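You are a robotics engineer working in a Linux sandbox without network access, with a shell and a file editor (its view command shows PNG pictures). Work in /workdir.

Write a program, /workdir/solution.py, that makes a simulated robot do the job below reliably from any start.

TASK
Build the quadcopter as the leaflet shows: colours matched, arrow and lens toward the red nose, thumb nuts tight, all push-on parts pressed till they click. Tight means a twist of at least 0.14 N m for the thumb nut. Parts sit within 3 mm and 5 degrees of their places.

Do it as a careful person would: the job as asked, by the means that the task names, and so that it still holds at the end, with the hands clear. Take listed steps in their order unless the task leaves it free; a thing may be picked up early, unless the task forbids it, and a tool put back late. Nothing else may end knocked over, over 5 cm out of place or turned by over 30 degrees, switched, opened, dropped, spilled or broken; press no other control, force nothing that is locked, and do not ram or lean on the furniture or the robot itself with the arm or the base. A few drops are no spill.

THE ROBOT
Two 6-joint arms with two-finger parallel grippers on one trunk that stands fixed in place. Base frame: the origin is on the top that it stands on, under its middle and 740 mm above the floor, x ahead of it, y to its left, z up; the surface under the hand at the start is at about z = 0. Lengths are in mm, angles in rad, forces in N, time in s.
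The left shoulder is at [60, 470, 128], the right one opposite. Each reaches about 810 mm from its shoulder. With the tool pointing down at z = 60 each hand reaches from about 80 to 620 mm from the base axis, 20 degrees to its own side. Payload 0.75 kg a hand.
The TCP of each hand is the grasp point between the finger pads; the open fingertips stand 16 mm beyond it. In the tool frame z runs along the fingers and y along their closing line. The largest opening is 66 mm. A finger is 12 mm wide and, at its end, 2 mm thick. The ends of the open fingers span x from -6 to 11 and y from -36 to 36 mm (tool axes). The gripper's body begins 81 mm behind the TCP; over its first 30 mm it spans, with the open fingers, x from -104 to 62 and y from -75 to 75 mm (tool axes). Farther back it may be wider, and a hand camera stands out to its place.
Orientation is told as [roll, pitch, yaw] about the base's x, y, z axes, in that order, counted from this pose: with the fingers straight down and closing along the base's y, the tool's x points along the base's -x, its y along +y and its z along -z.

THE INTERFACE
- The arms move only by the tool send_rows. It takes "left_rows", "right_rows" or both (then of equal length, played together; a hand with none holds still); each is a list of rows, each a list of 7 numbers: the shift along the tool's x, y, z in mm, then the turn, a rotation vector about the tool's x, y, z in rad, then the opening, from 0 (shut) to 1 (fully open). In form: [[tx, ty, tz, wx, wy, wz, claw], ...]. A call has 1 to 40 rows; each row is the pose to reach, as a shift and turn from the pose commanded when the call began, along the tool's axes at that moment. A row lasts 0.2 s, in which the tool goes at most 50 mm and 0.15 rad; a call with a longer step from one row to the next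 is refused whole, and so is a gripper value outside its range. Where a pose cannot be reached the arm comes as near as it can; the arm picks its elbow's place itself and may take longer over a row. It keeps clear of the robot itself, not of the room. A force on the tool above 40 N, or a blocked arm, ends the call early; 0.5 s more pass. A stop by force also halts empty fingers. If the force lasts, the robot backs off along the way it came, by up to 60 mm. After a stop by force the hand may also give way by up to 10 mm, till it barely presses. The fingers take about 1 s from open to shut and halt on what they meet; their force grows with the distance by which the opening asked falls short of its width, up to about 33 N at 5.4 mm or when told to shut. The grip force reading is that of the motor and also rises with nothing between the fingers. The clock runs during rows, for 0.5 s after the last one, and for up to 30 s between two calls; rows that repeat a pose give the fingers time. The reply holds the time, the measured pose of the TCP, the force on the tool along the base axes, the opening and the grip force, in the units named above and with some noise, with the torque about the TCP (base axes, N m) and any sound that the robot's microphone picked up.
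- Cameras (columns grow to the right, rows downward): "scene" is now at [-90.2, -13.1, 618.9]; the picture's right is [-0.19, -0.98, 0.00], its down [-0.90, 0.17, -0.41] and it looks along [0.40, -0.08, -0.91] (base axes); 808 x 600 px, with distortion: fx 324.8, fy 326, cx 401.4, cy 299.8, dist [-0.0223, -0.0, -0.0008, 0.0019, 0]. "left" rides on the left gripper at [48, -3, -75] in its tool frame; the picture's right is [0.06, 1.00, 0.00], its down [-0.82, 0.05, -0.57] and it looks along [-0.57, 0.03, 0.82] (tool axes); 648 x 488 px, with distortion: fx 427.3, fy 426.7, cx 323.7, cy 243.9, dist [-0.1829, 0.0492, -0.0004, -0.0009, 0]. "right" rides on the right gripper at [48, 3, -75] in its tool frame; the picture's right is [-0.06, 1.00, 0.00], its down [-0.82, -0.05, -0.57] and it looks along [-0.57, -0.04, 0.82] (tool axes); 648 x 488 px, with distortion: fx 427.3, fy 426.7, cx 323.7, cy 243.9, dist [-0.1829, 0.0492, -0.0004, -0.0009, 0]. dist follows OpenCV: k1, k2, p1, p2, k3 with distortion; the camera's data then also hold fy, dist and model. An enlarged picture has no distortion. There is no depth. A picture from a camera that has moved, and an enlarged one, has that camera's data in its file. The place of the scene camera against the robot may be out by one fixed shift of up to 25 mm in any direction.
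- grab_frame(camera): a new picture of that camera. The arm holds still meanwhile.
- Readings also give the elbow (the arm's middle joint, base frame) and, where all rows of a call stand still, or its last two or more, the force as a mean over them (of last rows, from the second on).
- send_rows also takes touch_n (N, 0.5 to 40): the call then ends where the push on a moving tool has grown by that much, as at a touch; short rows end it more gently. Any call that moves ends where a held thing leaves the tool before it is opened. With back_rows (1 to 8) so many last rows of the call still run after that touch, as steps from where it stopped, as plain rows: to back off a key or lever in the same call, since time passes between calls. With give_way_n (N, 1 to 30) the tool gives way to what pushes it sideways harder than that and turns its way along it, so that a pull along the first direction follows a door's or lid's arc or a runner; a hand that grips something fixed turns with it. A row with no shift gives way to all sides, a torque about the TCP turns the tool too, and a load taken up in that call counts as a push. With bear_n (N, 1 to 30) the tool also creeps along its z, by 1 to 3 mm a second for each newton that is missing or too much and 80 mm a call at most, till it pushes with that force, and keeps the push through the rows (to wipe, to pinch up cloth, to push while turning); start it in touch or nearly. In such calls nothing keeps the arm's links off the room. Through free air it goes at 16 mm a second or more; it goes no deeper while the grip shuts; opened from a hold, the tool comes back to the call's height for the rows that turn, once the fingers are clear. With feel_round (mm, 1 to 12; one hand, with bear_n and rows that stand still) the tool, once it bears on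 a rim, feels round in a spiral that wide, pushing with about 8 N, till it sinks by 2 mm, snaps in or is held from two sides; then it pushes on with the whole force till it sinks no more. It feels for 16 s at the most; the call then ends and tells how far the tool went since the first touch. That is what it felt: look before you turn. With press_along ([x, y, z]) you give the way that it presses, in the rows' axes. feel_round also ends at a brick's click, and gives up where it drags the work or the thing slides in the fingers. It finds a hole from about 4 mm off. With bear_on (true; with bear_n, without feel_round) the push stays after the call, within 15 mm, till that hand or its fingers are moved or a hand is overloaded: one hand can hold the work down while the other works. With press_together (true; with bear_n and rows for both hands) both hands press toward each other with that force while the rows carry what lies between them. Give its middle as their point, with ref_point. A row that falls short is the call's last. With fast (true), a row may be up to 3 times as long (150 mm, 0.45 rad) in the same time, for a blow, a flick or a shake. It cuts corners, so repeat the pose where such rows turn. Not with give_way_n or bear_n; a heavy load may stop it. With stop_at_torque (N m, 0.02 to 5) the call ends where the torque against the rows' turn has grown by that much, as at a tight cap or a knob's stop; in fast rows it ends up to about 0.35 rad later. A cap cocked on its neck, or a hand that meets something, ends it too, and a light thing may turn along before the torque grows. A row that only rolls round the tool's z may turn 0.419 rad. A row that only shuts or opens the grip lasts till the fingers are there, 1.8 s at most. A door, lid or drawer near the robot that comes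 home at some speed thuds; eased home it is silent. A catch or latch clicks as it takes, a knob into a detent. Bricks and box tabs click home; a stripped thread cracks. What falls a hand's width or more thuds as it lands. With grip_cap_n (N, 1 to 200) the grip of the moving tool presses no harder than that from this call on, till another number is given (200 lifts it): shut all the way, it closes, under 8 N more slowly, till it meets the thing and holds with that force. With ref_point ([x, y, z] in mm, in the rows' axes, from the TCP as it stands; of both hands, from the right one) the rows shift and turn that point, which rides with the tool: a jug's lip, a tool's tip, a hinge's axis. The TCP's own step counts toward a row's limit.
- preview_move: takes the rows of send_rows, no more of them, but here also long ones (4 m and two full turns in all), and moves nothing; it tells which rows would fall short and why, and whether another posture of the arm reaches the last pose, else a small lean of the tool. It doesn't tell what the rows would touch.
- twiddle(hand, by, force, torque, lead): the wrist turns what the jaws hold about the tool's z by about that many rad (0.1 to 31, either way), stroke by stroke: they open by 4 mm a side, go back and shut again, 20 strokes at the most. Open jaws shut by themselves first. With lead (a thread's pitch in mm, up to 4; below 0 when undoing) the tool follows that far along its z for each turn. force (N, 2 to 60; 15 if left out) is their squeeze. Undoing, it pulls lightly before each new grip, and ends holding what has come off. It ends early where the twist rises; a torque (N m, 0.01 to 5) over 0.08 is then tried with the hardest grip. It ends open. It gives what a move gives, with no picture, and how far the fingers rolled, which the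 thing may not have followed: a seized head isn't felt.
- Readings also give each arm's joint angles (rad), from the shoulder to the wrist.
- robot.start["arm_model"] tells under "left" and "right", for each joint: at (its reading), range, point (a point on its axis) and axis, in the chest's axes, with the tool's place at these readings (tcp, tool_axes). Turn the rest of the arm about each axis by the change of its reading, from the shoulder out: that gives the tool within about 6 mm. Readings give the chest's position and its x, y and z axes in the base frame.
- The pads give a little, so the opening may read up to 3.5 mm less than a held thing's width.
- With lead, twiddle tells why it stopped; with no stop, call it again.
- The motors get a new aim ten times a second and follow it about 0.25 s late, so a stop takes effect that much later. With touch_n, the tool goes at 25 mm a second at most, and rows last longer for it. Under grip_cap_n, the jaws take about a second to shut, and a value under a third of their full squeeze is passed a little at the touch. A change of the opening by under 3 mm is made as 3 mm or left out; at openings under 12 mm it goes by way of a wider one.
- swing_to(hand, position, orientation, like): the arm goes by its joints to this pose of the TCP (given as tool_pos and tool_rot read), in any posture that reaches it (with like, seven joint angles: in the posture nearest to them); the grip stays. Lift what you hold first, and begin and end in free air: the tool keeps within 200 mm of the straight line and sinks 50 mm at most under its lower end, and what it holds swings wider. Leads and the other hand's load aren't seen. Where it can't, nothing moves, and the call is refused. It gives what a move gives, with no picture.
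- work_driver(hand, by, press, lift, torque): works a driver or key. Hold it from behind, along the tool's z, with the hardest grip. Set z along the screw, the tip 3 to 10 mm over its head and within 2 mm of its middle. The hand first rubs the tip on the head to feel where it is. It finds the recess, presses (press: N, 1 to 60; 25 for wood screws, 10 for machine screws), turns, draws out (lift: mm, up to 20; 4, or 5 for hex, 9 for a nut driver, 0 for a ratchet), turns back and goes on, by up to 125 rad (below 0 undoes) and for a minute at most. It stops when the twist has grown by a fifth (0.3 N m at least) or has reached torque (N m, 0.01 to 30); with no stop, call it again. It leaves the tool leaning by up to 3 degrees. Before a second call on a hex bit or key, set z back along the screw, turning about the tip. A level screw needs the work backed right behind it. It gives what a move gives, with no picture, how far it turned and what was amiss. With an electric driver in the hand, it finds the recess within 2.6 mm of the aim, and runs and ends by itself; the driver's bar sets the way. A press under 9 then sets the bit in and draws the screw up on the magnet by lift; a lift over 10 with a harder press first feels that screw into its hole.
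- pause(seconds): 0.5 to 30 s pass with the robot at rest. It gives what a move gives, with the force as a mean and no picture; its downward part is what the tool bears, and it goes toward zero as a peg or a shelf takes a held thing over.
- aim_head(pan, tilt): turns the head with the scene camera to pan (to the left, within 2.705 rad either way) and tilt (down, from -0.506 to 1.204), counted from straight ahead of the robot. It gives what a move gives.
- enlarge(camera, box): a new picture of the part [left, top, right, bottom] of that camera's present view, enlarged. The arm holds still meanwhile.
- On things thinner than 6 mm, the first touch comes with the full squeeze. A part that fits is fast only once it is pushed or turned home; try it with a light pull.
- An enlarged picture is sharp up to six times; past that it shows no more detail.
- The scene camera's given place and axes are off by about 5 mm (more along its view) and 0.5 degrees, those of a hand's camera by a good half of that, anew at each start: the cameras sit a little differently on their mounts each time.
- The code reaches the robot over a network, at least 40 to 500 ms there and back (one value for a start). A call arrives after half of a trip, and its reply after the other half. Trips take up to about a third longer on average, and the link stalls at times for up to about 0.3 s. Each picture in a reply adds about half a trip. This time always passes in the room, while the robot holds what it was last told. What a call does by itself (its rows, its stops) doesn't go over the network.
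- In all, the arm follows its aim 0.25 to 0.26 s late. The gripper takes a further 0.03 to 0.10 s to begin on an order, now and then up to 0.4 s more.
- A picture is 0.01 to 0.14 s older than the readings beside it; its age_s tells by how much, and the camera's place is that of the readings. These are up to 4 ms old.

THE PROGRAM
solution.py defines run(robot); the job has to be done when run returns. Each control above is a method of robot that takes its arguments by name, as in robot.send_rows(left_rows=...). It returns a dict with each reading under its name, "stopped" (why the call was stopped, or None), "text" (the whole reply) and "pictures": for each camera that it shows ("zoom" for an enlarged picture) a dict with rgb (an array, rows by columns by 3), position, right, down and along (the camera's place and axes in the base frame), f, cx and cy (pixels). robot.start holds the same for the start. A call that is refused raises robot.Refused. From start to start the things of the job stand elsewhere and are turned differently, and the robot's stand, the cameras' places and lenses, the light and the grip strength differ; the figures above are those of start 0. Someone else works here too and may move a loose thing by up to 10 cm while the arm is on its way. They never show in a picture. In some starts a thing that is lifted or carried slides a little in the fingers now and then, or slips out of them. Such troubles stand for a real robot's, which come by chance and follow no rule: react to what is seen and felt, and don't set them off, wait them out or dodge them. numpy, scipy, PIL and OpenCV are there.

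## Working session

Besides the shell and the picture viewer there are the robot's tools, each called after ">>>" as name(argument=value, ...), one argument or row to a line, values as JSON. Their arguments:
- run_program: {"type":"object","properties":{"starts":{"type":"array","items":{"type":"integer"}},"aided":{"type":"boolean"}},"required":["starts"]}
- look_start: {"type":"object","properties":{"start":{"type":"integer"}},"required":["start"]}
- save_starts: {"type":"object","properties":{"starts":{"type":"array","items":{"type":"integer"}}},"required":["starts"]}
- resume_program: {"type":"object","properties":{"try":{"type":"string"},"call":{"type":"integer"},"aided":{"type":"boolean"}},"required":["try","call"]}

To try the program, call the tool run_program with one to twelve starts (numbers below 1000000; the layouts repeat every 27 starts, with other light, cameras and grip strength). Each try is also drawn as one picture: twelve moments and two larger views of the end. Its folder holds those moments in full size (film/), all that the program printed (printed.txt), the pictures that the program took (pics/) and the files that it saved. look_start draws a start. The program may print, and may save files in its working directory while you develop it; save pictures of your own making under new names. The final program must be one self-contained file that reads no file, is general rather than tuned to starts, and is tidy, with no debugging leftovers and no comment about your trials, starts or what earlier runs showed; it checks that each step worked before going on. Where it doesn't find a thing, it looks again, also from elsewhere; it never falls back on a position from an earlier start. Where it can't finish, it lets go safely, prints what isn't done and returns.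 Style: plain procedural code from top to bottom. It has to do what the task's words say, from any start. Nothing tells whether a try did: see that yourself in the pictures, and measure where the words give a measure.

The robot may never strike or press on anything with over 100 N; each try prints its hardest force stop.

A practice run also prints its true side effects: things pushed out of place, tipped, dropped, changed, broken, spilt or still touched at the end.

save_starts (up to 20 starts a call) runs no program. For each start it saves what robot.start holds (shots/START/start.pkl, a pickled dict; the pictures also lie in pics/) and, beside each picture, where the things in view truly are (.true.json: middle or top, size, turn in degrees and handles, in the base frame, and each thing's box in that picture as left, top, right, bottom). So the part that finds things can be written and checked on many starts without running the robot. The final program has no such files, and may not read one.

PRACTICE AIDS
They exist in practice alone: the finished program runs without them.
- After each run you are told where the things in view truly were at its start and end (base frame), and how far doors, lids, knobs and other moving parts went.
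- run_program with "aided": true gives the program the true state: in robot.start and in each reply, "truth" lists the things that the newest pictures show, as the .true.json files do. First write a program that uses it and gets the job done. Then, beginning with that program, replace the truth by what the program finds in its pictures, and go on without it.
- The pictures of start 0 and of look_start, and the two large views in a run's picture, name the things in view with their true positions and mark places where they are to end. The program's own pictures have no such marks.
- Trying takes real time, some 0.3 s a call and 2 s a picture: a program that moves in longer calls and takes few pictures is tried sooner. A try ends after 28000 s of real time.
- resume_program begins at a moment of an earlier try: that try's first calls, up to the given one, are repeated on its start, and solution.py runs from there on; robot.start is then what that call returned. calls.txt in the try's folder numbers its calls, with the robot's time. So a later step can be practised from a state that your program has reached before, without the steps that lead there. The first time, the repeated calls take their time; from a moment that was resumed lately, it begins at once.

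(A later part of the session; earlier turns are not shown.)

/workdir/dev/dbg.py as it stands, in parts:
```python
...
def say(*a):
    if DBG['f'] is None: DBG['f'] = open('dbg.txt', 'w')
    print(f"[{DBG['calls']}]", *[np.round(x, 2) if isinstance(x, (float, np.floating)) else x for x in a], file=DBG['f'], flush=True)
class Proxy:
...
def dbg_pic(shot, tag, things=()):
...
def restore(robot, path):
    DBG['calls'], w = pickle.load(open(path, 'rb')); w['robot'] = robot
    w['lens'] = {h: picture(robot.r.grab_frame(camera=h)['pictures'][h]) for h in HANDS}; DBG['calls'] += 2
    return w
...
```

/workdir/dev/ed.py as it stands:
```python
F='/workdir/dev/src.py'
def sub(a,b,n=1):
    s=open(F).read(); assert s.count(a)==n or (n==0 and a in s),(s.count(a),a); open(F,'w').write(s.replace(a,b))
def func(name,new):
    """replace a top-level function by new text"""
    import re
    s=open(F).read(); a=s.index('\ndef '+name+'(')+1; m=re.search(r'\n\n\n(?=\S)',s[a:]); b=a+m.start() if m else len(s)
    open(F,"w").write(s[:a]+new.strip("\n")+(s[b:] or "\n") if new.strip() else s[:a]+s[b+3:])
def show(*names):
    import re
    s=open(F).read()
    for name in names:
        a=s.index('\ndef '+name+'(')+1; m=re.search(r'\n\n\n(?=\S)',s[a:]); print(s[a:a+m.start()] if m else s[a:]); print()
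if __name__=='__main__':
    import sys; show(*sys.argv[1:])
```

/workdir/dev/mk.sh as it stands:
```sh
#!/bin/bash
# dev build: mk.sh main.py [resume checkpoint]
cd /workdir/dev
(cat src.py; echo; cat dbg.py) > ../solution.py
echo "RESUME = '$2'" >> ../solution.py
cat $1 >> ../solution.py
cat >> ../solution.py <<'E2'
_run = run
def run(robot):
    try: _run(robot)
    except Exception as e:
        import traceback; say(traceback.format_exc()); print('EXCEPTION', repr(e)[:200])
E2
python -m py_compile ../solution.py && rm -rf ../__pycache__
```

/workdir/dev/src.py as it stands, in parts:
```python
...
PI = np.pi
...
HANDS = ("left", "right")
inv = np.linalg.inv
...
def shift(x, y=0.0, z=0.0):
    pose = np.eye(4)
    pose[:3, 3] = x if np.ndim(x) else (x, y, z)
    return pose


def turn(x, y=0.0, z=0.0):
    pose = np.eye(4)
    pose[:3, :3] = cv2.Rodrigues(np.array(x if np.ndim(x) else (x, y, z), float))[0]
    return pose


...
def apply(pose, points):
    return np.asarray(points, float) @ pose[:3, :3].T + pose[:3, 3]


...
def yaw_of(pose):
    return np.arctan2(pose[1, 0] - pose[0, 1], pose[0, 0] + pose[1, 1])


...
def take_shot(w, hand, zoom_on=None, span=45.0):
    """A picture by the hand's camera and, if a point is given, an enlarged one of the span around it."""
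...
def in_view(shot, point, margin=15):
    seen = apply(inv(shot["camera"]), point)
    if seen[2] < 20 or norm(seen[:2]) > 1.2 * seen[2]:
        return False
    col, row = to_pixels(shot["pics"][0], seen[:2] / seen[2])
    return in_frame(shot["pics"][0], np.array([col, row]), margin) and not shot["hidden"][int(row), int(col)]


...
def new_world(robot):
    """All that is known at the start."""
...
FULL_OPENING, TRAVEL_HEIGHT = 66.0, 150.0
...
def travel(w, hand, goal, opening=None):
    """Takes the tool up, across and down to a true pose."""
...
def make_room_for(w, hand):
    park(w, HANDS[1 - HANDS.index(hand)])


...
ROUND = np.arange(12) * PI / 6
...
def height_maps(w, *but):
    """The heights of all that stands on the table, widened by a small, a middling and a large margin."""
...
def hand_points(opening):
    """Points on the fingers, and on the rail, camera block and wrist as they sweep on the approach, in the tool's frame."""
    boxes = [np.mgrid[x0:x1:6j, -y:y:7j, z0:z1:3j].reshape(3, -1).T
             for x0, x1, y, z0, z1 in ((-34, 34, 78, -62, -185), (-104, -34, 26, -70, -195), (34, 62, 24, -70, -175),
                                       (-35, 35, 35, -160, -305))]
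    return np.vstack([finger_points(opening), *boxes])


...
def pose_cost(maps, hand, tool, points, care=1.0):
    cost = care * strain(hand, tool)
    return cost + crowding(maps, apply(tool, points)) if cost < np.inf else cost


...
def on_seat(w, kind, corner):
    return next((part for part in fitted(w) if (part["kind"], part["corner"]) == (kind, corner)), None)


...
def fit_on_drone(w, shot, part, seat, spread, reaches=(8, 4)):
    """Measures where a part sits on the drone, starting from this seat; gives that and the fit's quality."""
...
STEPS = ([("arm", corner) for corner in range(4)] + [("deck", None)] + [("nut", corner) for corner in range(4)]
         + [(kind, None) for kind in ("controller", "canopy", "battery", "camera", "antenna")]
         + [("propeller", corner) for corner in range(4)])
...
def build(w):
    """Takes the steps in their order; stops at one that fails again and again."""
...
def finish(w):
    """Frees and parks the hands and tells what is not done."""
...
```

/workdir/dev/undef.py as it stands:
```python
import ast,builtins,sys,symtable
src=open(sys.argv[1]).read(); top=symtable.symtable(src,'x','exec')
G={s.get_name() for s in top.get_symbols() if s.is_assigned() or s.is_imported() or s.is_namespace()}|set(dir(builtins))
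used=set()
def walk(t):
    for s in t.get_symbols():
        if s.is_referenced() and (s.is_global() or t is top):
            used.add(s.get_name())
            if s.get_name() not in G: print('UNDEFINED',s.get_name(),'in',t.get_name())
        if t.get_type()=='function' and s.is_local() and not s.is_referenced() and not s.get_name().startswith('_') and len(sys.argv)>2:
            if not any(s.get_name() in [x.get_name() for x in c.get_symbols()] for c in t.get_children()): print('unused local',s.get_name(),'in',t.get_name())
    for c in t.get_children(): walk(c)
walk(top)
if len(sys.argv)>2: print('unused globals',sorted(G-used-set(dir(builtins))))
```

```bash
cd /workdir/dev; cat > x31.py <<'P'
def arm_yaws(w, shot, tag):
    out = []
    for c in range(4):
        arm = on_seat(w, 'arm', c)
        if arm is None or not in_view(shot, apply(w['body']['pose'] @ arm['seat'], (62, 0, 28)), 25): out.append('    -     '); continue
        seat, q = fit_on_drone(w, shot, arm, arm['ideal'], [0.4, 0.4, 0.3, 0.004, 0.004, 0.06], (14, 8, 4))
        off = apply(inv(arm['ideal']) @ seat, (62, 0, 0)) - (62, 0, 0)
        out.append('%4.1f (%.1f)' % (off[1], q))
    b = w['body']['pose']
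    say('ARMS', tag, ' '.join(out), 'body', b[:2, 3].round(1), np.degrees(yaw_of(b)))
def arms_report(w, tag):
    hand = 'left' if w['body']['pose'][1, 3] > 0 else 'right'
    ways = []
    for yaw in ROUND:
        cam = shift(w['body']['pose'][:2, 3][0], w['body']['pose'][1, 3], 300) @ turn(0, 0, yaw) @ turn(PI, 0, 0) @ turn(0.12, 0, 0)
        for h in HANDS:
            tool = cam @ inv(w['mount'][h]); ways.append((pose_cost(height_maps(w), h, tool, hand_points(66)), h, tool))
    c, hand, tool = min(ways, key=lambda v: v[0])
    make_room_for(w, hand); travel(w, hand, tool, FULL_OPENING)
    shot = take_shot(w, hand, w['body']['pose'][:3, 3], 125)
    _watch(w, shot); dbg_pic(shot, 'arms', [(w['body']['solids'], w['body']['pose'])]); arm_yaws(w, shot, 'TOP ' + tag)
_watch = watch_drone
def watch_drone(w, shot):
    _watch(w, shot)
    import sys; arm_yaws(w, shot, sys._getframe(1).f_code.co_name[:10])
_checkpoint = checkpoint
def checkpoint(w, tag):
    if tag != 'setback' and on_seat(w, 'deck', None):
        try: arms_report(w, tag)
        except Setback as e: say('no report', e)
    _checkpoint(w, tag)
def run(robot):
    global STEPS
    robot = Proxy(robot)
    w = restore(robot, RESUME) if RESUME else new_world(robot)
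    if RESUME: arms_report(w, 'resume')
    STEPS_ALL = STEPS
    build(w)
    finish(w)
P
ls ../runs/064_start98/ck*; ./mk.sh x31.py $(ls /workdir/runs/064_start98/ck*deck*)
```

```text
../runs/064_start98/ck0030_survey.pkl
../runs/064_start98/ck0228_arm0.pkl
../runs/064_start98/ck0276_arm1.pkl
../runs/064_start98/ck0325_setback.pkl
../runs/064_start98/ck0386_arm2.pkl
../runs/064_start98/ck0439_arm3.pkl
../runs/064_start98/ck0491_deckNone.pkl
../runs/064_start98/ck0617_nut0.pkl
../runs/064_start98/ck0843_nut1.pkl
../runs/064_start98/ck1070_nut2.pkl
../runs/064_start98/ck1227_nut3.pkl
../runs/064_start98/ck1270_controllerNone.pkl
../runs/064_start98/ck1314_canopyNone.pkl
../runs/064_start98/ck1361_batteryNone.pkl
../runs/064_start98/ck1408_cameraNone.pkl
../runs/064_start98/ck1485_antennaNone.pkl
../runs/064_start98/ck1533_propeller0.pkl
../runs/064_start98/ck1583_propeller1.pkl
../runs/064_start98/ck1629_propeller2.pkl
../runs/064_start98/ck1676_propeller3.pkl
```

```bash
cd /workdir/dev; ls; cat x31.py; cat mk.sh; cat final.sh
```

```text
ba.pkl
ba.py
bun.py
bun1.py
bun2.py
cal.pkl
cal1.py
cal2.py
cal3.py
d0000_x.jpg
dbg.py
det1.py
det2.py
ds.py
e.py
e1.py
e10.py
e11.py
e12.py
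e2.py
e20.py
e21.py
e22.py
e3.py
e4.py
e5.py
e6.py
e7.py
e8.py
e9.py
ed.py
final.sh
fing.py
fr.py
fr2.py
fr3.py
ini.py
kin1.py
lay.py
lf.py
lg.sh
mk.sh
mont.py
off.py
old
pm.py
poses.pkl
ps.py
ps2.py
pv1.py
pv2.py
pv3.py
pv4.py
pv5.py
rep.py
rests.py
rg.sh
s0000_grip.pkl
sm.sh
src.py
stats.py
sv1.py
sv2.py
sv3.py
t1.py
t2.py
t3.py
t50.py
t51.py
t52.py
t53.py
t54.py
t55.py
t60.py
t61.py
t62.py
t63.py
t64.py
t70.py
t71.py
t72.py
t80.py
t81.py
t82.py
t_b.py
t_c.py
t_g.py
t_g2.py
t_m2.py
t_m3.py
t_m4.py
t_m5.py
t_mount.py
t_rests.py
undef.py
v.py
x0.py
x1.py
x10.py
x10b.py
x11.py
x11b.py
x12.py
x12b.py
x13.py
x13b.py
x14.py
x14b.py
x15.py
x15b.py
x16.py
x16b.py
x17.py
x17b.py
x2.py
x20.py
x21.py
x22.py
x23.py
x24.py
x25.py
x26.py
x28.py
x29.py
x3.py
x30.py
x31.py
x4.py
x5.py
x6.py
x7.py
x8.py
x8b.py
x9.py
x9b.py
xlib.py
def arm_yaws(w, shot, tag):
    out = []
    for c in range(4):
        arm = on_seat(w, 'arm', c)
        if arm is None or not in_view(shot, apply(w['body']['pose'] @ arm['seat'], (62, 0, 28)), 25): out.append('    -     '); continue
        seat, q = fit_on_drone(w, shot, arm, arm['ideal'], [0.4, 0.4, 0.3, 0.004, 0.004, 0.06], (14, 8, 4))
        off = apply(inv(arm['ideal']) @ seat, (62, 0, 0)) - (62, 0, 0)
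        out.append('%4.1f (%.1f)' % (off[1], q))
    b = w['body']['pose']
    say('ARMS', tag, ' '.join(out), 'body', b[:2, 3].round(1), np.degrees(yaw_of(b)))
def arms_report(w, tag):
    hand = 'left' if w['body']['pose'][1, 3] > 0 else 'right'
    ways = []
    for yaw in ROUND:
        cam = shift(w['body']['pose'][:2, 3][0], w['body']['pose'][1, 3], 300) @ turn(0, 0, yaw) @ turn(PI, 0, 0) @ turn(0.12, 0, 0)
        for h in HANDS:
            tool = cam @ inv(w['mount'][h]); ways.append((pose_cost(height_maps(w), h, tool, hand_points(66)), h, tool))
    c, hand, tool = min(ways, key=lambda v: v[0])
    make_room_for(w, hand); travel(w, hand, tool, FULL_OPENING)
    shot = take_shot(w, hand, w['body']['pose'][:3, 3], 125)
    _watch(w, shot); dbg_pic(shot, 'arms', [(w['body']['solids'], w['body']['pose'])]); arm_yaws(w, shot, 'TOP ' + tag)
_watch = watch_drone
def watch_drone(w, shot):
    _watch(w, shot)
    import sys; arm_yaws(w, shot, sys._getframe(1).f_code.co_name[:10])
_checkpoint = checkpoint
def checkpoint(w, tag):
    if tag != 'setback' and on_seat(w, 'deck', None):
        try: arms_report(w, tag)
        except Setback as e: say('no report', e)
    _checkpoint(w, tag)
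def run(robot):
    global STEPS
    robot = Proxy(robot)
    w = restore(robot, RESUME) if RESUME else new_world(robot)
    if RESUME: arms_report(w, 'resume')
    STEPS_ALL = STEPS
    build(w)
    finish(w)
#!/bin/bash
# dev build: mk.sh main.py [resume checkpoint]
cd /workdir/dev
(cat src.py; echo; cat dbg.py) > ../solution.py
echo "RESUME = '$2'" >> ../solution.py
cat $1 >> ../solution.py
cat >> ../solution.py <<'E2'
_run = run
def run(robot):
    try: _run(robot)
    except Exception as e:
        import traceback; say(traceback.format_exc()); print('EXCEPTION', repr(e)[:200])
E2
python -m py_compile ../solution.py && rm -rf ../__pycache__
#!/bin/bash
cd /workdir/dev
python - <<'P'
text = "".join(l for l in open("src.py") if not l.rstrip().endswith("#D")).rstrip("\n")
text += '''


def run(robot):
    w = new_world(robot)
    build(w)
    finish(w)
'''
open("../solution.py", "w").write(text)
P
python -m py_compile ../solution.py && rm -rf ../__pycache__ && python undef.py ../solution.py 1
```

>>> resume_program(
  try="064_start98",
  call=491,
)

```text
start 98: the program ran to its end; ended at 2626 s after 1325 calls; force stops 0; side effects: none; picture: runs/070_start98/film.png
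truly, at the start (base frame, mm): drone body middle [439.0, 195.0, 15.0], turned -105.0 degrees; motor arm middle [166.0, 174.0, 19.0], turned 116.0 degrees; motor arm middle [217.0, 384.0, 19.0], turned 113.0 degrees; motor arm middle [282.0, 244.0, 19.0], turned 107.0 degrees; motor arm middle [359.0, 335.0, 19.0], turned 87.0 degrees; top deck middle [480.0, 370.0, 7.0], turned 54.0 degrees; flight controller middle [308.0, 50.0, 7.0], turned -35.0 degrees; canopy middle [241.0, -155.0, 12.0], turned -42.0 degrees; battery pack middle [352.0, -322.0, 13.0], turned -118.0 degrees; drone camera middle [433.0, -464.0, 11.0], turned 156.0 degrees; antenna middle [266.0, 125.0, 8.0], turned 13.0 degrees; propeller middle [226.0, -262.0, 9.0], turned 62.0 degrees; propeller middle [151.0, -98.0, 9.0], turned 132.0 degrees; propeller middle [387.0, -95.0, 9.0], turned 178.0 degrees; propeller middle [353.0, -57.0, 9.0], turned 6.0 degrees; thumb nut middle [435.0, 28.0, 7.0], turned 11.0 degrees
truly, at the end (base frame, mm): drone body middle [267.0, -18.0, 15.0], turned 104.0 degrees; motor arm middle [181.0, 19.0, 22.0], turned 151.0 degrees; motor arm middle [208.0, -90.0, 22.0], turned -124.0 degrees; motor arm middle [321.0, -63.0, 22.0], turned -28.0 degrees; motor arm middle [291.0, 48.0, 22.0], turned 61.0 degrees; top deck middle [233.0, -26.0, 24.0], turned 104.0 degrees; canopy middle [250.0, -22.0, 33.0], turned 14.0 degrees; battery pack middle [201.0, -34.0, 34.0], turned -77.0 degrees; drone camera middle [299.0, -10.0, 32.0], turned 103.0 degrees; antenna middle [167.0, -42.0, 44.0], turned -48.0 degrees; propeller middle [156.0, 33.0, 45.0], turned -29.0 degrees; propeller middle [305.0, 73.0, 45.0], turned 31.0 degrees; propeller middle [346.0, -76.0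, 45.0], turned 151.0 degrees; propeller middle [191.0, -114.0, 45.0], turned -33.0 degrees; thumb nut middle [226.0, -63.0, 27.0], turned -82.0 degrees; thumb nut middle [291.0, -47.0, 27.0], turned 135.0 degrees
The quadcopter is built.
```

```bash
cd /workdir/runs/070_start98; grep -n "ARMS" dbg.txt | cut -c1-150 | head -120
```

```text
2:[497] ARMS TOP resume  1.1 (0.7)  0.6 (0.8) -0.1 (0.7)  0.4 (0.8) body [248.7 -16. ] 0.26
4:[500] ARMS TOP arm0  0.9 (0.7)  0.4 (0.9)  0.0 (0.7)  0.4 (0.8) body [248.6 -16.1] 0.27
7:[503] ARMS TOP arm1  1.1 (0.7)  0.6 (0.9) -0.1 (0.7)  0.4 (0.8) body [248.6 -16.2] 0.29
10:[506] ARMS TOP arm2  0.9 (0.7)  0.4 (0.8) -0.2 (0.7)  0.3 (0.8) body [248.5 -16.3] 0.29
13:[509] ARMS TOP arm3  1.1 (0.8)  0.6 (0.9) -0.2 (0.7)  0.5 (0.8) body [248.5 -16.3] 0.3
16:[512] ARMS TOP deckNone  1.1 (0.7)  0.5 (0.9) -0.3 (0.7)  0.3 (0.8) body [248.4 -16.3] 0.31
28:[535] ARMS sight_seat     -          -          -       0.5 (0.7) body [248.4 -16.3] 0.26
32:[539] ARMS sight_seat     -          -          -       0.1 (0.8) body [248.4 -16.3] 0.35
46:[559] ARMS grip_nut_a     -          -          -          -      body [249.  -15.6] 0.47
51:[570] ARMS grip_nut_a     -          -          -          -      body [249.  -15.2] 0.12
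56:[580] ARMS grip_nut_a     -          -          -          -      body [248.5 -14.8] -0.23
61:[593] ARMS grip_nut_a     -          -          -          -      body [248.8 -13. ] -1.04
66:[606] ARMS grip_nut_a     -          -          -          -      body [249.  -13.1] -1.71
71:[619] ARMS grip_nut_a     -          -          -          -      body [248.1 -12.1] -2.47
76:[630] ARMS grip_nut_a     -          -          -          -      body [247.7 -10.9] -3.3
84:[649] ARMS check_seat     -          -          -          -      body [247.5 -12.6] -2.07
87:[653] ARMS TOP nut0  0.5 (0.7)  1.0 (0.8) -1.4 (0.7)  1.5 (0.8) body [246.8 -11.2] -2.43
98:[674] ARMS sight_seat     -          -          -          -      body [246.9 -11.1] -2.79
102:[678] ARMS sight_seat     -          -          -          -      body [246.8 -11.1] -2.88
116:[697] ARMS grip_nut_a     -          -          -          -      body [246.8 -11.4] -3.35
121:[710] ARMS grip_nut_a     -          -          -          -      body [245.8 -11.4] -2.99
126:[724] ARMS grip_nut_a     -          -          -          -      body [245.9 -11.2] -3.31
131:[737] ARMS grip_nut_a     -          -          -          -      body [246.4 -12.2] -3.31
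136:[750] ARMS grip_nut_a     -          -          -          -      body [246.8 -12.3] -3.8
141:[765] ARMS grip_nut_a     -          -          -          -      body [246.6 -12.3] -3.78
146:[779] ARMS grip_nut_a     -          -          -          -      body [246.1 -13.7] -3.44
151:[792] ARMS grip_nut_a     -          -          -          -      body [245.8 -14.3] -3.01
156:[806] ARMS grip_nut_a     -          -          -          -      body [244.6 -14.5] -2.79
161:[821] ARMS grip_nut_a     -          -          -          -      body [244.8 -13.8] -2.87
166:[834] ARMS grip_nut_a     -          -          -          -      body [244.4 -14.2] -2.78
171:[848] ARMS grip_nut_a     -          -          -          -      body [244.6 -12.9] -2.85
176:[863] ARMS grip_nut_a     -          -          -          -      body [243.8 -14.5] -2.64
186:[883] ARMS check_seat     -          -          -          -      body [250.4  -9.4] 7.76
189:[887] ARMS TOP nut1  0.7 (0.7)     -      -3.6 (0.7)  1.3 (0.8) body [250.6  -9. ] 8.58
209:[929] ARMS sight_seat     -          -          -          -      body [250.5  -9. ] 8.21
213:[933] ARMS sight_seat     -          -          -          -      body [250.6  -9. ] 8.09
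227:[951] ARMS grip_nut_a     -       0.3 (0.9)     -          -      body [250.2  -9.8] 8.33
232:[963] ARMS grip_nut_a     -       0.3 (0.9)     -          -      body [249.6 -10.1] 8.23
237:[976] ARMS grip_nut_a     -       0.2 (0.9)     -          -      body [250.   -9.5] 8.03
242:[990] ARMS grip_nut_a     -       0.2 (0.9)     -          -      body [250.   -9.7] 8.12
247:[1002] ARMS grip_nut_a     -       0.3 (0.9)     -          -      body [249.1 -10. ] 7.88
252:[1014] ARMS grip_nut_a     -       0.2 (0.9)     -          -      body [248.9 -10.7] 7.94
257:[1027] ARMS grip_nut_a     -       0.2 (0.9)     -          -      body [247.7 -11.8] 7.96
262:[1040] ARMS grip_nut_a     -       0.2 (0.9)     -          -      body [248.  -12.5] 8.15
267:[1053] ARMS grip_nut_a     -       0.1 (0.9)     -          -      body [247.3 -13.4] 8.0
272:[1065] ARMS grip_nut_a     -       0.3 (0.8)     -          -      body [246.9 -14.8] 7.82
277:[1077] ARMS grip_nut_a     -       0.1 (0.9)     -          -      body [245.6 -17. ] 8.36
283:[1090] ARMS grip_nut_a     -       0.2 (0.9)     -          -      body [245.6 -17.2] 8.33
291:[1107] ARMS check_seat     -          -          -          -      body [243.7 -15.9] 11.88
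294:[1111] ARMS TOP nut2  0.5 (0.7)     -      -3.6 (0.7)  1.4 (0.8) body [243.7 -15.8] 11.95
313:[1154] ARMS sight_seat     -          -          -       2.9 (0.8) body [243.6 -16.2] 11.84
317:[1158] ARMS sight_seat     -          -          -       3.2 (0.9) body [243.6 -16.2] 11.84
331:[1179] ARMS grip_nut_a     -          -      -5.0 (0.9)  1.2 (0.8) body [245.1 -15.9] 12.49
336:[1191] ARMS grip_nut_a     -          -      -4.9 (0.8)  1.1 (0.8) body [245.7 -16.4] 12.36
341:[1203] ARMS grip_nut_a     -          -      -4.8 (0.8)  1.2 (0.8) body [245.9 -16.6] 12.29
346:[1215] ARMS grip_nut_a     -          -      -4.8 (0.9)  1.2 (0.8) body [246.  -17.7] 12.02
351:[1228] ARMS grip_nut_a     -          -      -4.8 (0.8)  1.2 (0.8) body [245.6 -17.9] 12.07
356:[1241] ARMS grip_nut_a     -          -      -4.8 (0.9)  1.1 (0.8) body [245.7 -17.6] 11.99
361:[1253] ARMS grip_nut_a     -          -      -4.7 (0.8)  1.1 (0.7) body [246.2 -18.6] 11.94
369:[1272] ARMS check_seat     -          -          -       1.0 (0.9) body [244.4 -20.7] 13.75
372:[1276] ARMS TOP nut3  0.1 (0.7)     -      -4.1 (0.7)  0.9 (0.8) body [244.4 -20.4] 13.45
382:[1294] ARMS sight_seat     -          -          -          -      body [244.5 -20.3] 13.24
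387:[1298] ARMS sight_seat     -          -          -          -      body [244.5 -20.2] 13.23
403:[1319] ARMS check_seat     -          -          -          -      body [244.8 -20.6] 13.08
406:[1324] ARMS TOP controllerNone  0.7 (0.8)     -      -4.1 (0.7)  1.1 (0.8) body [244.8 -20.8] 13.12
416:[1346] ARMS sight_seat     -          -          -          -      body [244.7 -20.9] 13.1
421:[1350] ARMS sight_seat     -          -          -          -      body [244.7 -20.9] 13.08
437:[1368] ARMS sight_seat     -          -          -          -      body [244.6 -21.3] 12.59
453:[1385] ARMS sight_seat     -          -          -          -      body [243.2 -22.1] 12.41
468:[1401] ARMS sight_seat     -          -          -          -      body [242.9 -21.6] 12.28
488:[1427] ARMS check_seat     -          -          -          -      body [245.4 -23.6] 13.22
491:[1432] ARMS TOP canopyNone  0.9 (0.8)     -      -4.1 (0.6)  1.3 (0.8) body [245.3 -23.5] 13.38
502:[1451] ARMS sight_seat     -          -          -          -      body [245.1 -23.5] 13.33
507:[1455] ARMS sight_seat     -          -          -          -      body [245.1 -23.4] 13.3
526:[1481] ARMS check_seat     -          -          -          -      body [245.1 -23.9] 13.58
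529:[1486] ARMS TOP batteryNone  0.7 (0.7)     -      -3.9 (0.7)  1.3 (0.8) body [245.1 -23.9] 13.62
539:[1506] ARMS sight_seat  0.7 (0.9)     -          -          -      body [245.1 -23.9] 13.86
544:[1510] ARMS sight_seat     -          -          -          -      body [245.2 -24. ] 13.88
563:[1534] ARMS check_seat  0.7 (0.9)     -          -          -      body [247.2 -22.5] 14.24
566:[1539] ARMS TOP cameraNone  0.5 (0.7)     -      -4.2 (0.6)  1.2 (0.8) body [247.2 -22.4] 14.23
588:[1589] ARMS sight_seat     -      -0.0 (0.7)     -          -      body [247.2 -22.4] 14.25
593:[1593] ARMS sight_seat     -          -          -          -      body [247.2 -22.5] 14.32
610:[1613] ARMS check_seat     -          -          -          -      body [246.6 -22.1] 14.51
613:[1618] ARMS TOP antennaNone  0.6 (0.8)     -      -4.4 (0.7)  1.0 (0.8) body [246.8 -22.4] 14.44
623:[1636] ARMS sight_seat  0.2 (0.5)     -          -          -      body [246.9 -22.5] 14.62
628:[1640] ARMS sight_seat     -          -          -          -      body [246.8 -22.5] 14.59
646:[1663] ARMS check_seat  0.8 (0.7)     -          -          -      body [247.3 -21.2] 14.17
649:[1667] ARMS TOP propeller0  0.9 (0.7)     -      -4.2 (0.6)  1.3 (0.8) body [247.6 -21.5] 14.32
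660:[1686] ARMS sight_seat  0.7 (0.6)     -      -4.1 (0.6)  1.3 (0.7) body [247.5 -21.6] 14.42
665:[1690] ARMS sight_seat     -          -          -          -      body [247.6 -21.7] 14.52
683:[1715] ARMS check_seat     -       0.3 (0.8)     -       0.8 (0.7) body [246.9 -22. ] 14.74
686:[1718] ARMS TOP propeller1  0.7 (0.7)     -      -4.4 (0.7)  1.1 (0.8) body [247.1 -22.1] 14.68
696:[1738] ARMS sight_seat     -          -          -          -      body [247.2 -22.1] 14.7
701:[1742] ARMS sight_seat     -          -          -          -      body [247.2 -22. ] 14.74
721:[1765] ARMS check_seat     -          -      -4.2 (0.6)     -      body [247.5 -21.3] 14.7
724:[1768] ARMS TOP propeller2  0.7 (0.7)     -      -4.5 (0.6)  1.2 (0.8) body [247.5 -21.4] 14.63
734:[1787] ARMS sight_seat     -          -          -          -      body [247.8 -21.2] 14.47
739:[1791] ARMS sight_seat     -          -          -          -      body [247.9 -21.3] 14.52
757:[1812] ARMS check_seat     -          -          -       1.6 (0.8) body [248.5 -20.9] 14.79
760:[1815] ARMS TOP propeller3  1.0 (0.7)     -      -4.1 (0.5)  1.6 (0.8) body [248.4 -20.8] 14.8
```

```bash
cd /workdir/dev; python ed.py stroke screw_down grip_nut_anew put_on do_step build finish
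```

```text
def stroke(w, hand):
    """One stroke on the nut while pressing the drone to the mat; gives the twist if the nut came up tight."""
    twists, brisk = [], True
    while joint_reading(w, hand)[5] < ROLL_END - 0.1 and gripping(w, hand, NUT_WIDTH):
        left = ROLL_END - joint_reading(w, hand)[5]
        if brisk:
            press(w, hand, TIP, 7)
            if not roll(w, hand, left, 0.25, stop_at_torque=0.14):
                press(w, hand, TIP, 9)
            twist_on(w, hand)  #D
            twists, brisk = [], False
            continue
        roll(w, hand, min(0.1, left))
        twists.append(twist_on(w, hand))
        if len(twists) > 1 and (min(twists[-2:]) > 0.27 or len(twists) > 11 or twists[-1] < max(twists) - 0.13):
            roll(w, hand, -twists[-1] / JOINT_STIFFNESS[5])
            return np.mean(sorted(twists)[-3:]) if min(twists[-2:]) < 0.27 else min(twists[-2:])
        brisk = len(twists) > 1 and max(twists) < 0.13
    return 0.0

def screw_down(w, hand, nut):
    """Runs the nut in the fingers down its stud till it is tight; a twist counts only with the fingers off the deck."""
    stiff_strokes = 0
    for _ in range(24):
        twist = stroke(w, hand)
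        press(w, hand, TIP, 0)
        off_deck = apply(inv(w["body"]["pose"]) @ true_tool(w, hand), TIP)[2] > DECK_TOP + 1.5
        stiff_strokes = stiff_strokes + 1 if twist > 0.21 and off_deck else 0
        say('STROKE', _, 'twist', twist, off_deck, 'height', nut["seat"][2, 3] - DECK_TOP)  #D
        set_jaws(w, hand, 25)
        if stiff_strokes > 2 * (nut["seat"][2, 3] > DECK_TOP + 3.2):
            doubt(w, w["body"], [3, 3, 0, 0, 0, 0.08])
            nut.update(fast=True, seat=nut["ideal"].copy())
            rebuild_drone(w)
            return
        sink(w, hand, TIP, 13 * UP, 5)
        grip_nut_anew(w, hand, nut)
    raise Setback("a nut does not get tight")

def grip_nut_anew(w, hand, nut):
    """With the open fingers over the nut: rolls back and takes it, with the fingers beside the battery tray's wall."""
    body = w["body"]
    across, now = yaw_of(inv(body["pose"]) @ true_tool(w, hand) @ FINGERS_DOWN), joint_reading(w, hand)[5]
    angles = np.linspace(-ROLL_END, PI - ROLL_END, 60) - now
    roll(w, hand, angles[(np.abs(np.cos(across - angles)) < 0.2) | (nut["seat"][0, 3] > 0)][0],
         opening=NUT_OPENING)
    doubt(w, body, [2, 2, 0, 0, 0, 0.05])
    shot = take_shot(w, hand)
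    y = yaw_of(body["pose"])  #D
    dbg_pic(shot, 'nut', [(body['solids'], body['pose'])])  #D
    watch_drone(w, shot)
    seat, quality = fit_on_drone(w, shot, nut, nut["seat"], [0.6, 0.6, 1, 0.003, 0.003, 0.01])
    say('drone turned', np.degrees(yaw_of(body['pose']) - y), 'nut', quality, seat[:3, 3] - nut["ideal"][:3, 3])  #D
    if quality > 0.25:
        settle(w, nut, seat)
    else:
        check_seat(w, hand, nut)
    tips = apply(body["pose"], (*nut["seat"][:2, 3], DECK_TOP + 8))
    steer(w, hand, TIP, shift(tips) @ turn(0, 0, yaw_of(true_tool(w, hand) @ FINGERS_DOWN)) @ FINGERS_DOWN @ shift(-TIP), 0.9, 6)
    set_jaws(w, hand, 0)
    if not gripping(w, hand, NUT_WIDTH):
        raise Setback("the fingers missed the nut on its stud")

def put_on(w, kind, corner):
    """Fetches a part, puts it on its seat and makes it fast if it is to be."""
    (hand, part), snaps = fetch(w, kind, corner), w["snaps"]
    slide_on(w, hand, part, line_up(w, hand, part))
    count_as_on(w, hand)
    if kind == "nut":
        screw_down(w, hand, part)
    elif kind in LAID_ON:
        push_home(w, hand, (3,), 3, snaps)
    else:
        part["fast"] = push_home(w, hand, (9, 13, 17, 20, 23, 26), 4, snaps)
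    let_go(w, hand, 45)
    check_seat(w, hand, part)
    part["fast"] |= kind in LAID_ON

def do_step(w, kind, corner):
    """Does what is left of a step."""
    if not w["surveyed"]:
        survey(w)
    for part in w["parts"]:
        if part["place"] == "table" and part["pose"] is None and not part["sought"]:
            search(w, part)
    prepare_site(w, kind, corner)
    part = on_seat(w, kind, corner)
    if part is None:
        put_on(w, kind, corner)
    elif kind == "nut":
        hand = hover_over(w, part, 19, NUT_OPENING)
        grip_nut_anew(w, hand, part)
        screw_down(w, hand, part)
        let_go(w, hand, 45)
    elif kind in LAID_ON:
        hover_over(w, part, 50, FULL_OPENING)
        part["fast"] = True
    else:
        press_from_above(w, part)

def build(w):
    """Takes the steps in their order; stops at one that fails again and again."""
    for kind, corner in STEPS:
        setbacks, shaken = 0, False
        while not is_done(w, kind, corner) or shaken:
            try:
                if shaken:
                    recover(w)
                    shaken = False
                else:
                    do_step(w, kind, corner)
            except (Setback, w["robot"].Refused, np.linalg.LinAlgError) as trouble:
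                print(f"{kind}: {trouble}")
                say('SETBACK', kind, corner, trouble)  #D
                checkpoint(w, 'setback')  #D
                setbacks, shaken = setbacks + 1, True
                if setbacks > SETBACKS_PER_STEP:
                    return
        checkpoint(w, f'{kind}{corner}')  #D

def finish(w):
    """Frees and parks the hands and tells what is not done."""
    try:
        recover(w)
        for hand in HANDS:
            park(w, hand)
    except (Setback, w["robot"].Refused) as trouble:
        print(trouble)
    undone = [kind for kind, corner in STEPS if not is_done(w, kind, corner)]
    print("Not done: " + ", ".join(undone) if undone else "The quadcopter is built.")
```

```bash
cd /workdir/runs/070_start98; sed -n 172,190p dbg.txt | cut -c1-200; echo; sed -n 76,88p dbg.txt | cut -c1-200;  echo; sed -n 283,295p dbg.txt | cut -c1-200; cd /workdir/dev; python ed.py roll twist_on press; grep -n "JOINT_STIFFNESS =" src.py; cat rg.sh
```

```text
[848] drone turned -0.07 nut 0.59 [ 0.63 -0.03  0.44]
[858]       twist 0.08 0.16 j6 2.83 tip z 8.72
[859] STROKE 12 twist 0.0 True height 0.44
[863]   observe body 0.34 [-0.81 -1.78  0.18 -0.2  -0.13  0.2 ]
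[863] ARMS grip_nut_a     -          -          -          -      body [243.8 -14.5] -2.64
[863] drone turned 0.21 nut 0.65 [ 0.61 -0.02 -0.05]
[873] send_rows TEXT stopped in row 3 (right hand): the torque grew by the amount asked; the commanded pose is now the measured one ['stopped in row 3 (right hand): the torque grew by the amount asked
[874]       twist -0.05 0.03 j6 -0.22 tip z 6.74
[875]       twist 0.24 0.41 j6 -0.16 tip z 6.04
[876]       twist 0.29 0.4 j6 -0.05 tip z 5.64
[878] STROKE 13 twist 0.33 True height 0.0
[883]   observe body 0.2 [ 6.08  4.63 -0.4   0.05  0.82  9.69]
[883]   match body [(0.08, 7)]
[883]   observe body 0.41 [-0.21  0.04 -0.34  0.11  0.52  0.  ]
[883] ARMS check_seat     -          -          -          -      body [250.4  -9.4] 7.76
[883] CHECK nut True q 0.55 off seat [ 0.47 -0.01 -0.08  0.08  0.51 -0.58]
[887]   observe body 0.36 [ 0.11 -0.26  0.2  -1.24  0.14  0.86]
[887] ARMS TOP nut1  0.7 (0.7)     -      -3.6 (0.7)  1.3 (0.8) body [250.6  -9. ] 8.58
[887] CHECKPOINT nut1 cpu 34 real 651

[630] ARMS grip_nut_a     -          -          -          -      body [247.7 -10.9] -3.3
[630] drone turned -0.83 nut 0.6 [0.78 1.25 2.79]
[639] send_rows TEXT stopped in row 16 (right hand): the torque grew by the amount asked; the commanded pose is now the measured one ['stopped in row 16 (right hand): the torque grew by the amount ask
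[640]       twist -0.07 0.14 j6 0.91 tip z 7.17
[641]       twist 0.22 0.52 j6 0.97 tip z 6.97
[642]       twist 0.22 0.52 j6 1.07 tip z 6.58
[644] STROKE 7 twist 0.37 True height 2.79
[649]   observe body 0.31 [-1.23 -1.55  1.65  0.52  1.34  1.44]
[649] ARMS check_seat     -          -          -          -      body [247.5 -12.6] -2.07
[649] CHECK nut True q 0.55 off seat [ 0.37  0.19 -0.65  0.85  0.25  0.6 ]
[653]   observe body 0.37 [-0.98  0.96 -0.75 -1.65 -0.07 -0.34]
[653] ARMS TOP nut0  0.5 (0.7)  1.0 (0.8) -1.4 (0.7)  1.5 (0.8) body [246.8 -11.2] -2.43
[653] CHECKPOINT nut0 cpu 16 real 405

[1090] ARMS grip_nut_a     -       0.2 (0.9)     -          -      body [245.6 -17.2] 8.33
[1090] drone turned -0.03 nut 0.63 [ 0.34 -0.58  0.38]
[1097] send_rows TEXT stopped in row 3 (right hand): the torque grew by the amount asked; the commanded pose is now the measured one ['stopped in row 3 (right hand): the torque grew by the amount aske
[1098]       twist 0.01 0.13 j6 -0.38 tip z 8.18
[1099]       twist 0.28 0.52 j6 -0.32 tip z 7.8
[1100]       twist 0.26 0.46 j6 -0.21 tip z 7.22
[1102] STROKE 12 twist 0.36 True height 0.38
[1107]   observe body 0.33 [-1.84  1.87 -0.8   0.57  0.1   3.51]
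[1107] ARMS check_seat     -          -          -          -      body [243.7 -15.9] 11.88
[1107] CHECK nut True q 0.56 off seat [-0.64 -0.45  0.27 -0.55  3.69 -0.75]
[1111]   observe body 0.36 [ 0.08 -0.38  0.09 -1.02  0.15  0.13]
[1111] ARMS TOP nut2  0.5 (0.7)     -      -3.6 (0.7)  1.4 (0.8) body [243.7 -15.8] 11.95
[1111] CHECKPOINT nut2 cpu 53 real 923
def roll(w, hand, angle, rate=0.4, **options):
    """Rolls the hand about the middle of its fingertips."""
    start, count = w["aim"][hand], int(abs(angle) / rate) + 1
    aims = [start @ shift(TIP) @ turn(0, 0, angle * k / count) @ shift(-TIP) for k in range(1, count + 1)]
    return send(w, hand, aims + aims[-1:] * 2, free=False, **options)

def twist_on(w, hand):
    """The twist that the hand puts on the nut, from the torque reading and from how far the wrist trails."""
    lag = wrapped(joints_for(hand, w["aim"][hand])[5] - joint_reading(w, hand)[5])
    say('      twist', w["reply"][hand + "_ft_torque"][2], JOINT_STIFFNESS[5] * lag, 'j6', joint_reading(w, hand)[5], 'tip z', apply(true_tool(w, hand), TIP)[2] - DECK_TOP)  #D
    return (w["reply"][hand + "_ft_torque"][2] + JOINT_STIFFNESS[5] * lag) / 2

def press(w, hand, point, force):
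    """Goes over gently to pressing straight down with the force; none lets go of the push."""
    start, step = w["aim"][hand], gap(w["aim"][hand], pressing(w, hand, point, force))
    aims = [nudged(start, step * share) for share in np.linspace(0, 1, int(norm(step[:3]) / 4) + 3)[1:]]
    return send(w, hand, aims + aims[-1:] * 2, free=False)

917:JOINT_STIFFNESS = np.array([43.0, 265.0, 227.0, 10.4, 150.0, 10.4])
#!/bin/bash
# rg.sh RUN from to [file]
awk -v a=$2 -v b=$3 '{n=substr($1,2,length($1)-2)+0; if(n>=a&&n<=b) print}' /workdir/runs/$1/${4:-dbg.txt} | cut -c1-${W:-200} | head -${N:-60}
```

```bash
cd /workdir/dev; N=60 W=260 ./rg.sh 070_start98 863 884 moves.txt; ls ../runs/070_start98; ls ../runs/070_start98/pics | sed -n 1,5p
```

```text
[864] step_to steer r tip [213.82  24.12  51.35] dq [-1.  4. -6.  0.  4. -2.] F [-0.5, -2.4, 3.0] T [-0.02, 0.12, -0.06] open 32.0
[864]    miss [-0.75 -0.26  0.34]
[865] step_to steer r tip [213.84  23.79  48.86] dq [ -2.   1. -11.   0.   7.  -1.] F [0.5, 1.7, 3.6] T [-0.24, 0.18, -0.01] open 32.0
[865]    miss [-1.22 -1.24 -2.83]
[866] step_to steer r tip [213.06  22.4   43.77] dq [ -1.   1. -13.   1.  10.  -1.] F [1.0, 3.2, 3.7] T [-0.21, 0.15, -0.05] open 32.0
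[866]    miss [-0.88 -1.16 -3.4 ]
[867] step_to steer r tip [211.84  20.6   35.77] dq [ 0. -0. -3.  1.  5. -1.] F [0.4, 4.5, 2.8] T [-0.19, 0.15, -0.01] open 32.0
[867]    miss [ 0.19  0.2  -1.07]
[868] step_to steer r tip [211.66  19.96  28.77] dq [ 0. -1.  3. -0. -0. -1.] F [0.7, 1.0, 2.8] T [-0.22, 0.2, -0.05] open 32.0
[868]    miss [0.37 0.84 0.27]
[869] step_to steer r tip [212.1   19.8   28.38] dq [-1. -0.  3. -0.  1.  0.] F [-4.7, -13.4, 0.2] T [0.25, 0.03, 0.01] open 32.0
[869]    miss [-0.07  1.    0.65]
[870] step_to steer r tip [211.94  20.82  28.36] dq [ 1.  1.  1. -2. -2.  4.] F [-1.2, -5.4, 2.2] T [-0.22, 0.16, -0.03] open 32.0
[870]    miss [ 0.09 -0.02  0.68]
[871] set_jaws grip_nut_anew r tip [212.43  22.19  28.13] dq [ 1.  0.  1. -3. -7.  4.] F [0.5, 1.9, 2.9] T [-0.26, 0.21, -0.01] open 18.2
[872] press stroke r tip [212.22  22.29  28.13] dq [  0. -13.  -9.  -2.  -0.   4.] F [2.3, 8.1, 15.1] T [-0.33, 0.01, 0.01] open 18.2
[873] roll stroke r tip [213.02  21.6   27.75] dq [    3.   -14.   -50.     0.    15. -3060.] F [-1.6, -4.9, -1.8] T [0.26, -0.09, -0.05] open 18.2
[874] press stroke r tip [212.83  21.72  27.74] dq [  0. -18. -10.  -2.  -2.  -3.] F [2.3, 7.3, 18.1] T [-0.28, 0.19, -0.05] open 18.2
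[875] roll stroke r tip [212.89  21.53  27.04] dq [  0. -19.  -7.  -4.  -3. -38.] F [-0.4, -0.2, 16.2] T [-0.28, 0.18, 0.24] open 18.2
[876] roll stroke r tip [213.    21.48  26.64] dq [ -1. -18.  -7.  -3.  -1. -36.] F [-1.8, -7.5, 12.8] T [0.22, 0.04, 0.29] open 18.2
[877] roll stroke r tip [212.98  21.4   26.55] dq [  0. -14. -14.  -3.   6.  -8.] F [-1.1, -6.1, 11.9] T [0.21, -0.13, 0.0] open 18.2
[878] press screw_down r tip [212.89  20.54  26.56] dq [ -0. -10.  -6.  -3.   4. -12.] F [-3.0, -7.6, -1.5] T [0.28, -0.04, 0.04] open 18.2
[879] set_jaws screw_down r tip [213.22  20.53  26.65] dq [ 0.  0. -1. -2.  0. -8.] F [1.0, 2.8, 0.3] T [-0.19, 0.15, 0.0] open 25.4
[880] sink let_go r tip [212.27  19.52  47.99] dq [ 1.  8. -1. -1.  5. -5.] F [0.8, 1.8, -6.2] T [0.24, -0.05, -0.02] open 25.4
[881] follow move_to r tip [212.37  19.89  68.95] dq [ 0.  3.  3.  1.  0. -7.] F [3.5, 9.0, -2.4] T [-0.19, 0.06, -0.04] open 25.4
[884] follow travel r tip [226.8   -6.85 158.43] dq [ -2.   2.   3.   7.  -3. -14.] F [5.7, 12.0, 1.4] T [-0.23, 0.02, 0.1] open 65.3
calls.txt
ck0500_arm0.pkl
ck0503_arm1.pkl
ck0506_arm2.pkl
ck0509_arm3.pkl
ck0512_deckNone.pkl
ck0653_nut0.pkl
ck0887_nut1.pkl
ck1111_nut2.pkl
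ck1276_nut3.pkl
ck1324_controllerNone.pkl
ck1432_canopyNone.pkl
ck1486_batteryNone.pkl
ck1539_cameraNone.pkl
ck1618_antennaNone.pkl
ck1667_propeller0.pkl
ck1718_propeller1.pkl
ck1768_propeller2.pkl
ck1815_propeller3.pkl
d0497_arms.jpg
d0500_arms.jpg
d0503_arms.jpg
d0506_arms.jpg
d0509_arms.jpg
d0512_arms.jpg
d0517_look1.jpg
d0521_look2.jpg
d0531_held.jpg
d0535_seat.jpg
d0539_seat.jpg
d0559_nut.jpg
d0570_nut.jpg
d0580_nut.jpg
d0593_nut.jpg
d0606_nut.jpg
d0619_nut.jpg
d0630_nut.jpg
d0649_check.jpg
d0653_arms.jpg
d0658_look1.jpg
d0662_look2.jpg
d0670_held.jpg
d0674_seat.jpg
d0678_seat.jpg
d0697_nut.jpg
d0710_nut.jpg
d0724_nut.jpg
d0737_nut.jpg
d0750_nut.jpg
d0765_nut.jpg
d0779_nut.jpg
d0792_nut.jpg
d0806_nut.jpg
d0821_nut.jpg
d0834_nut.jpg
d0848_nut.jpg
d0863_nut.jpg
d0883_check.jpg
d0887_arms.jpg
d0891_look1.jpg
d0895_look2.jpg
d0901_held.jpg
d0913_down.jpg
d0916_look1.jpg
d0920_look2.jpg
d0927_held.jpg
d0929_seat.jpg
d0933_seat.jpg
d0951_nut.jpg
d0963_nut.jpg
d0976_nut.jpg
d0990_nut.jpg
d1002_nut.jpg
d1014_nut.jpg
d1027_nut.jpg
d1040_nut.jpg
d1053_nut.jpg
d1065_nut.jpg
d1077_nut.jpg
d1090_nut.jpg
d1107_check.jpg
d1111_arms.jpg
d1114_look1.jpg
d1118_look2.jpg
d1126_held.jpg
d1138_down.jpg
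d1142_look1.jpg
d1146_look2.jpg
d1152_held.jpg
d1154_seat.jpg
d1158_seat.jpg
d1179_nut.jpg
d1191_nut.jpg
d1203_nut.jpg
d1215_nut.jpg
d1228_nut.jpg
d1241_nut.jpg
d1253_nut.jpg
d1272_check.jpg
d1276_arms.jpg
d1281_look1.jpg
d1285_look2.jpg
d1292_held.jpg
d1294_seat.jpg
d1298_seat.jpg
d1319_check.jpg
d1324_arms.jpg
d1328_look1.jpg
d1332_look2.jpg
d1344_held.jpg
d1346_seat.jpg
d1350_seat.jpg
d1368_seat.jpg
d1385_seat.jpg
d1401_seat.jpg
d1427_check.jpg
d1432_arms.jpg
d1436_look1.jpg
d1440_look2.jpg
d1449_held.jpg
d1451_seat.jpg
d1455_seat.jpg
d1481_check.jpg
d1486_arms.jpg
d1489_look1.jpg
d1493_look2.jpg
d1502_held.jpg
d1506_seat.jpg
d1510_seat.jpg
d1534_check.jpg
d1539_arms.jpg
d1543_look1.jpg
d1547_look2.jpg
d1557_held.jpg
d1570_down.jpg
d1573_look1.jpg
d1577_look2.jpg
d1586_held.jpg
d1589_seat.jpg
d1593_seat.jpg
d1613_check.jpg
d1618_arms.jpg
d1621_look1.jpg
d1625_look2.jpg
d1634_held.jpg
d1636_seat.jpg
d1640_seat.jpg
d1663_check.jpg
d1667_arms.jpg
d1671_look1.jpg
d1675_look2.jpg
d1684_held.jpg
d1686_seat.jpg
d1690_seat.jpg
d1715_check.jpg
d1718_arms.jpg
d1722_look1.jpg
d1726_look2.jpg
d1735_held.jpg
d1738_seat.jpg
d1742_seat.jpg
d1765_check.jpg
d1768_arms.jpg
d1771_look1.jpg
d1775_look2.jpg
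d1785_held.jpg
d1787_seat.jpg
d1791_seat.jpg
d1812_check.jpg
d1815_arms.jpg
dbg.txt
film
film.png
moves.txt
pics
printed.txt
s0883_nodrone.pkl
s1366_caught.pkl
s1383_caught.pkl
s1399_caught.pkl
s1481_check.pkl
s1547_tipped2.pkl
solution.py
1013_right.json
1013_right.png
1025_right.json
1025_right.png
1038_right.json
```

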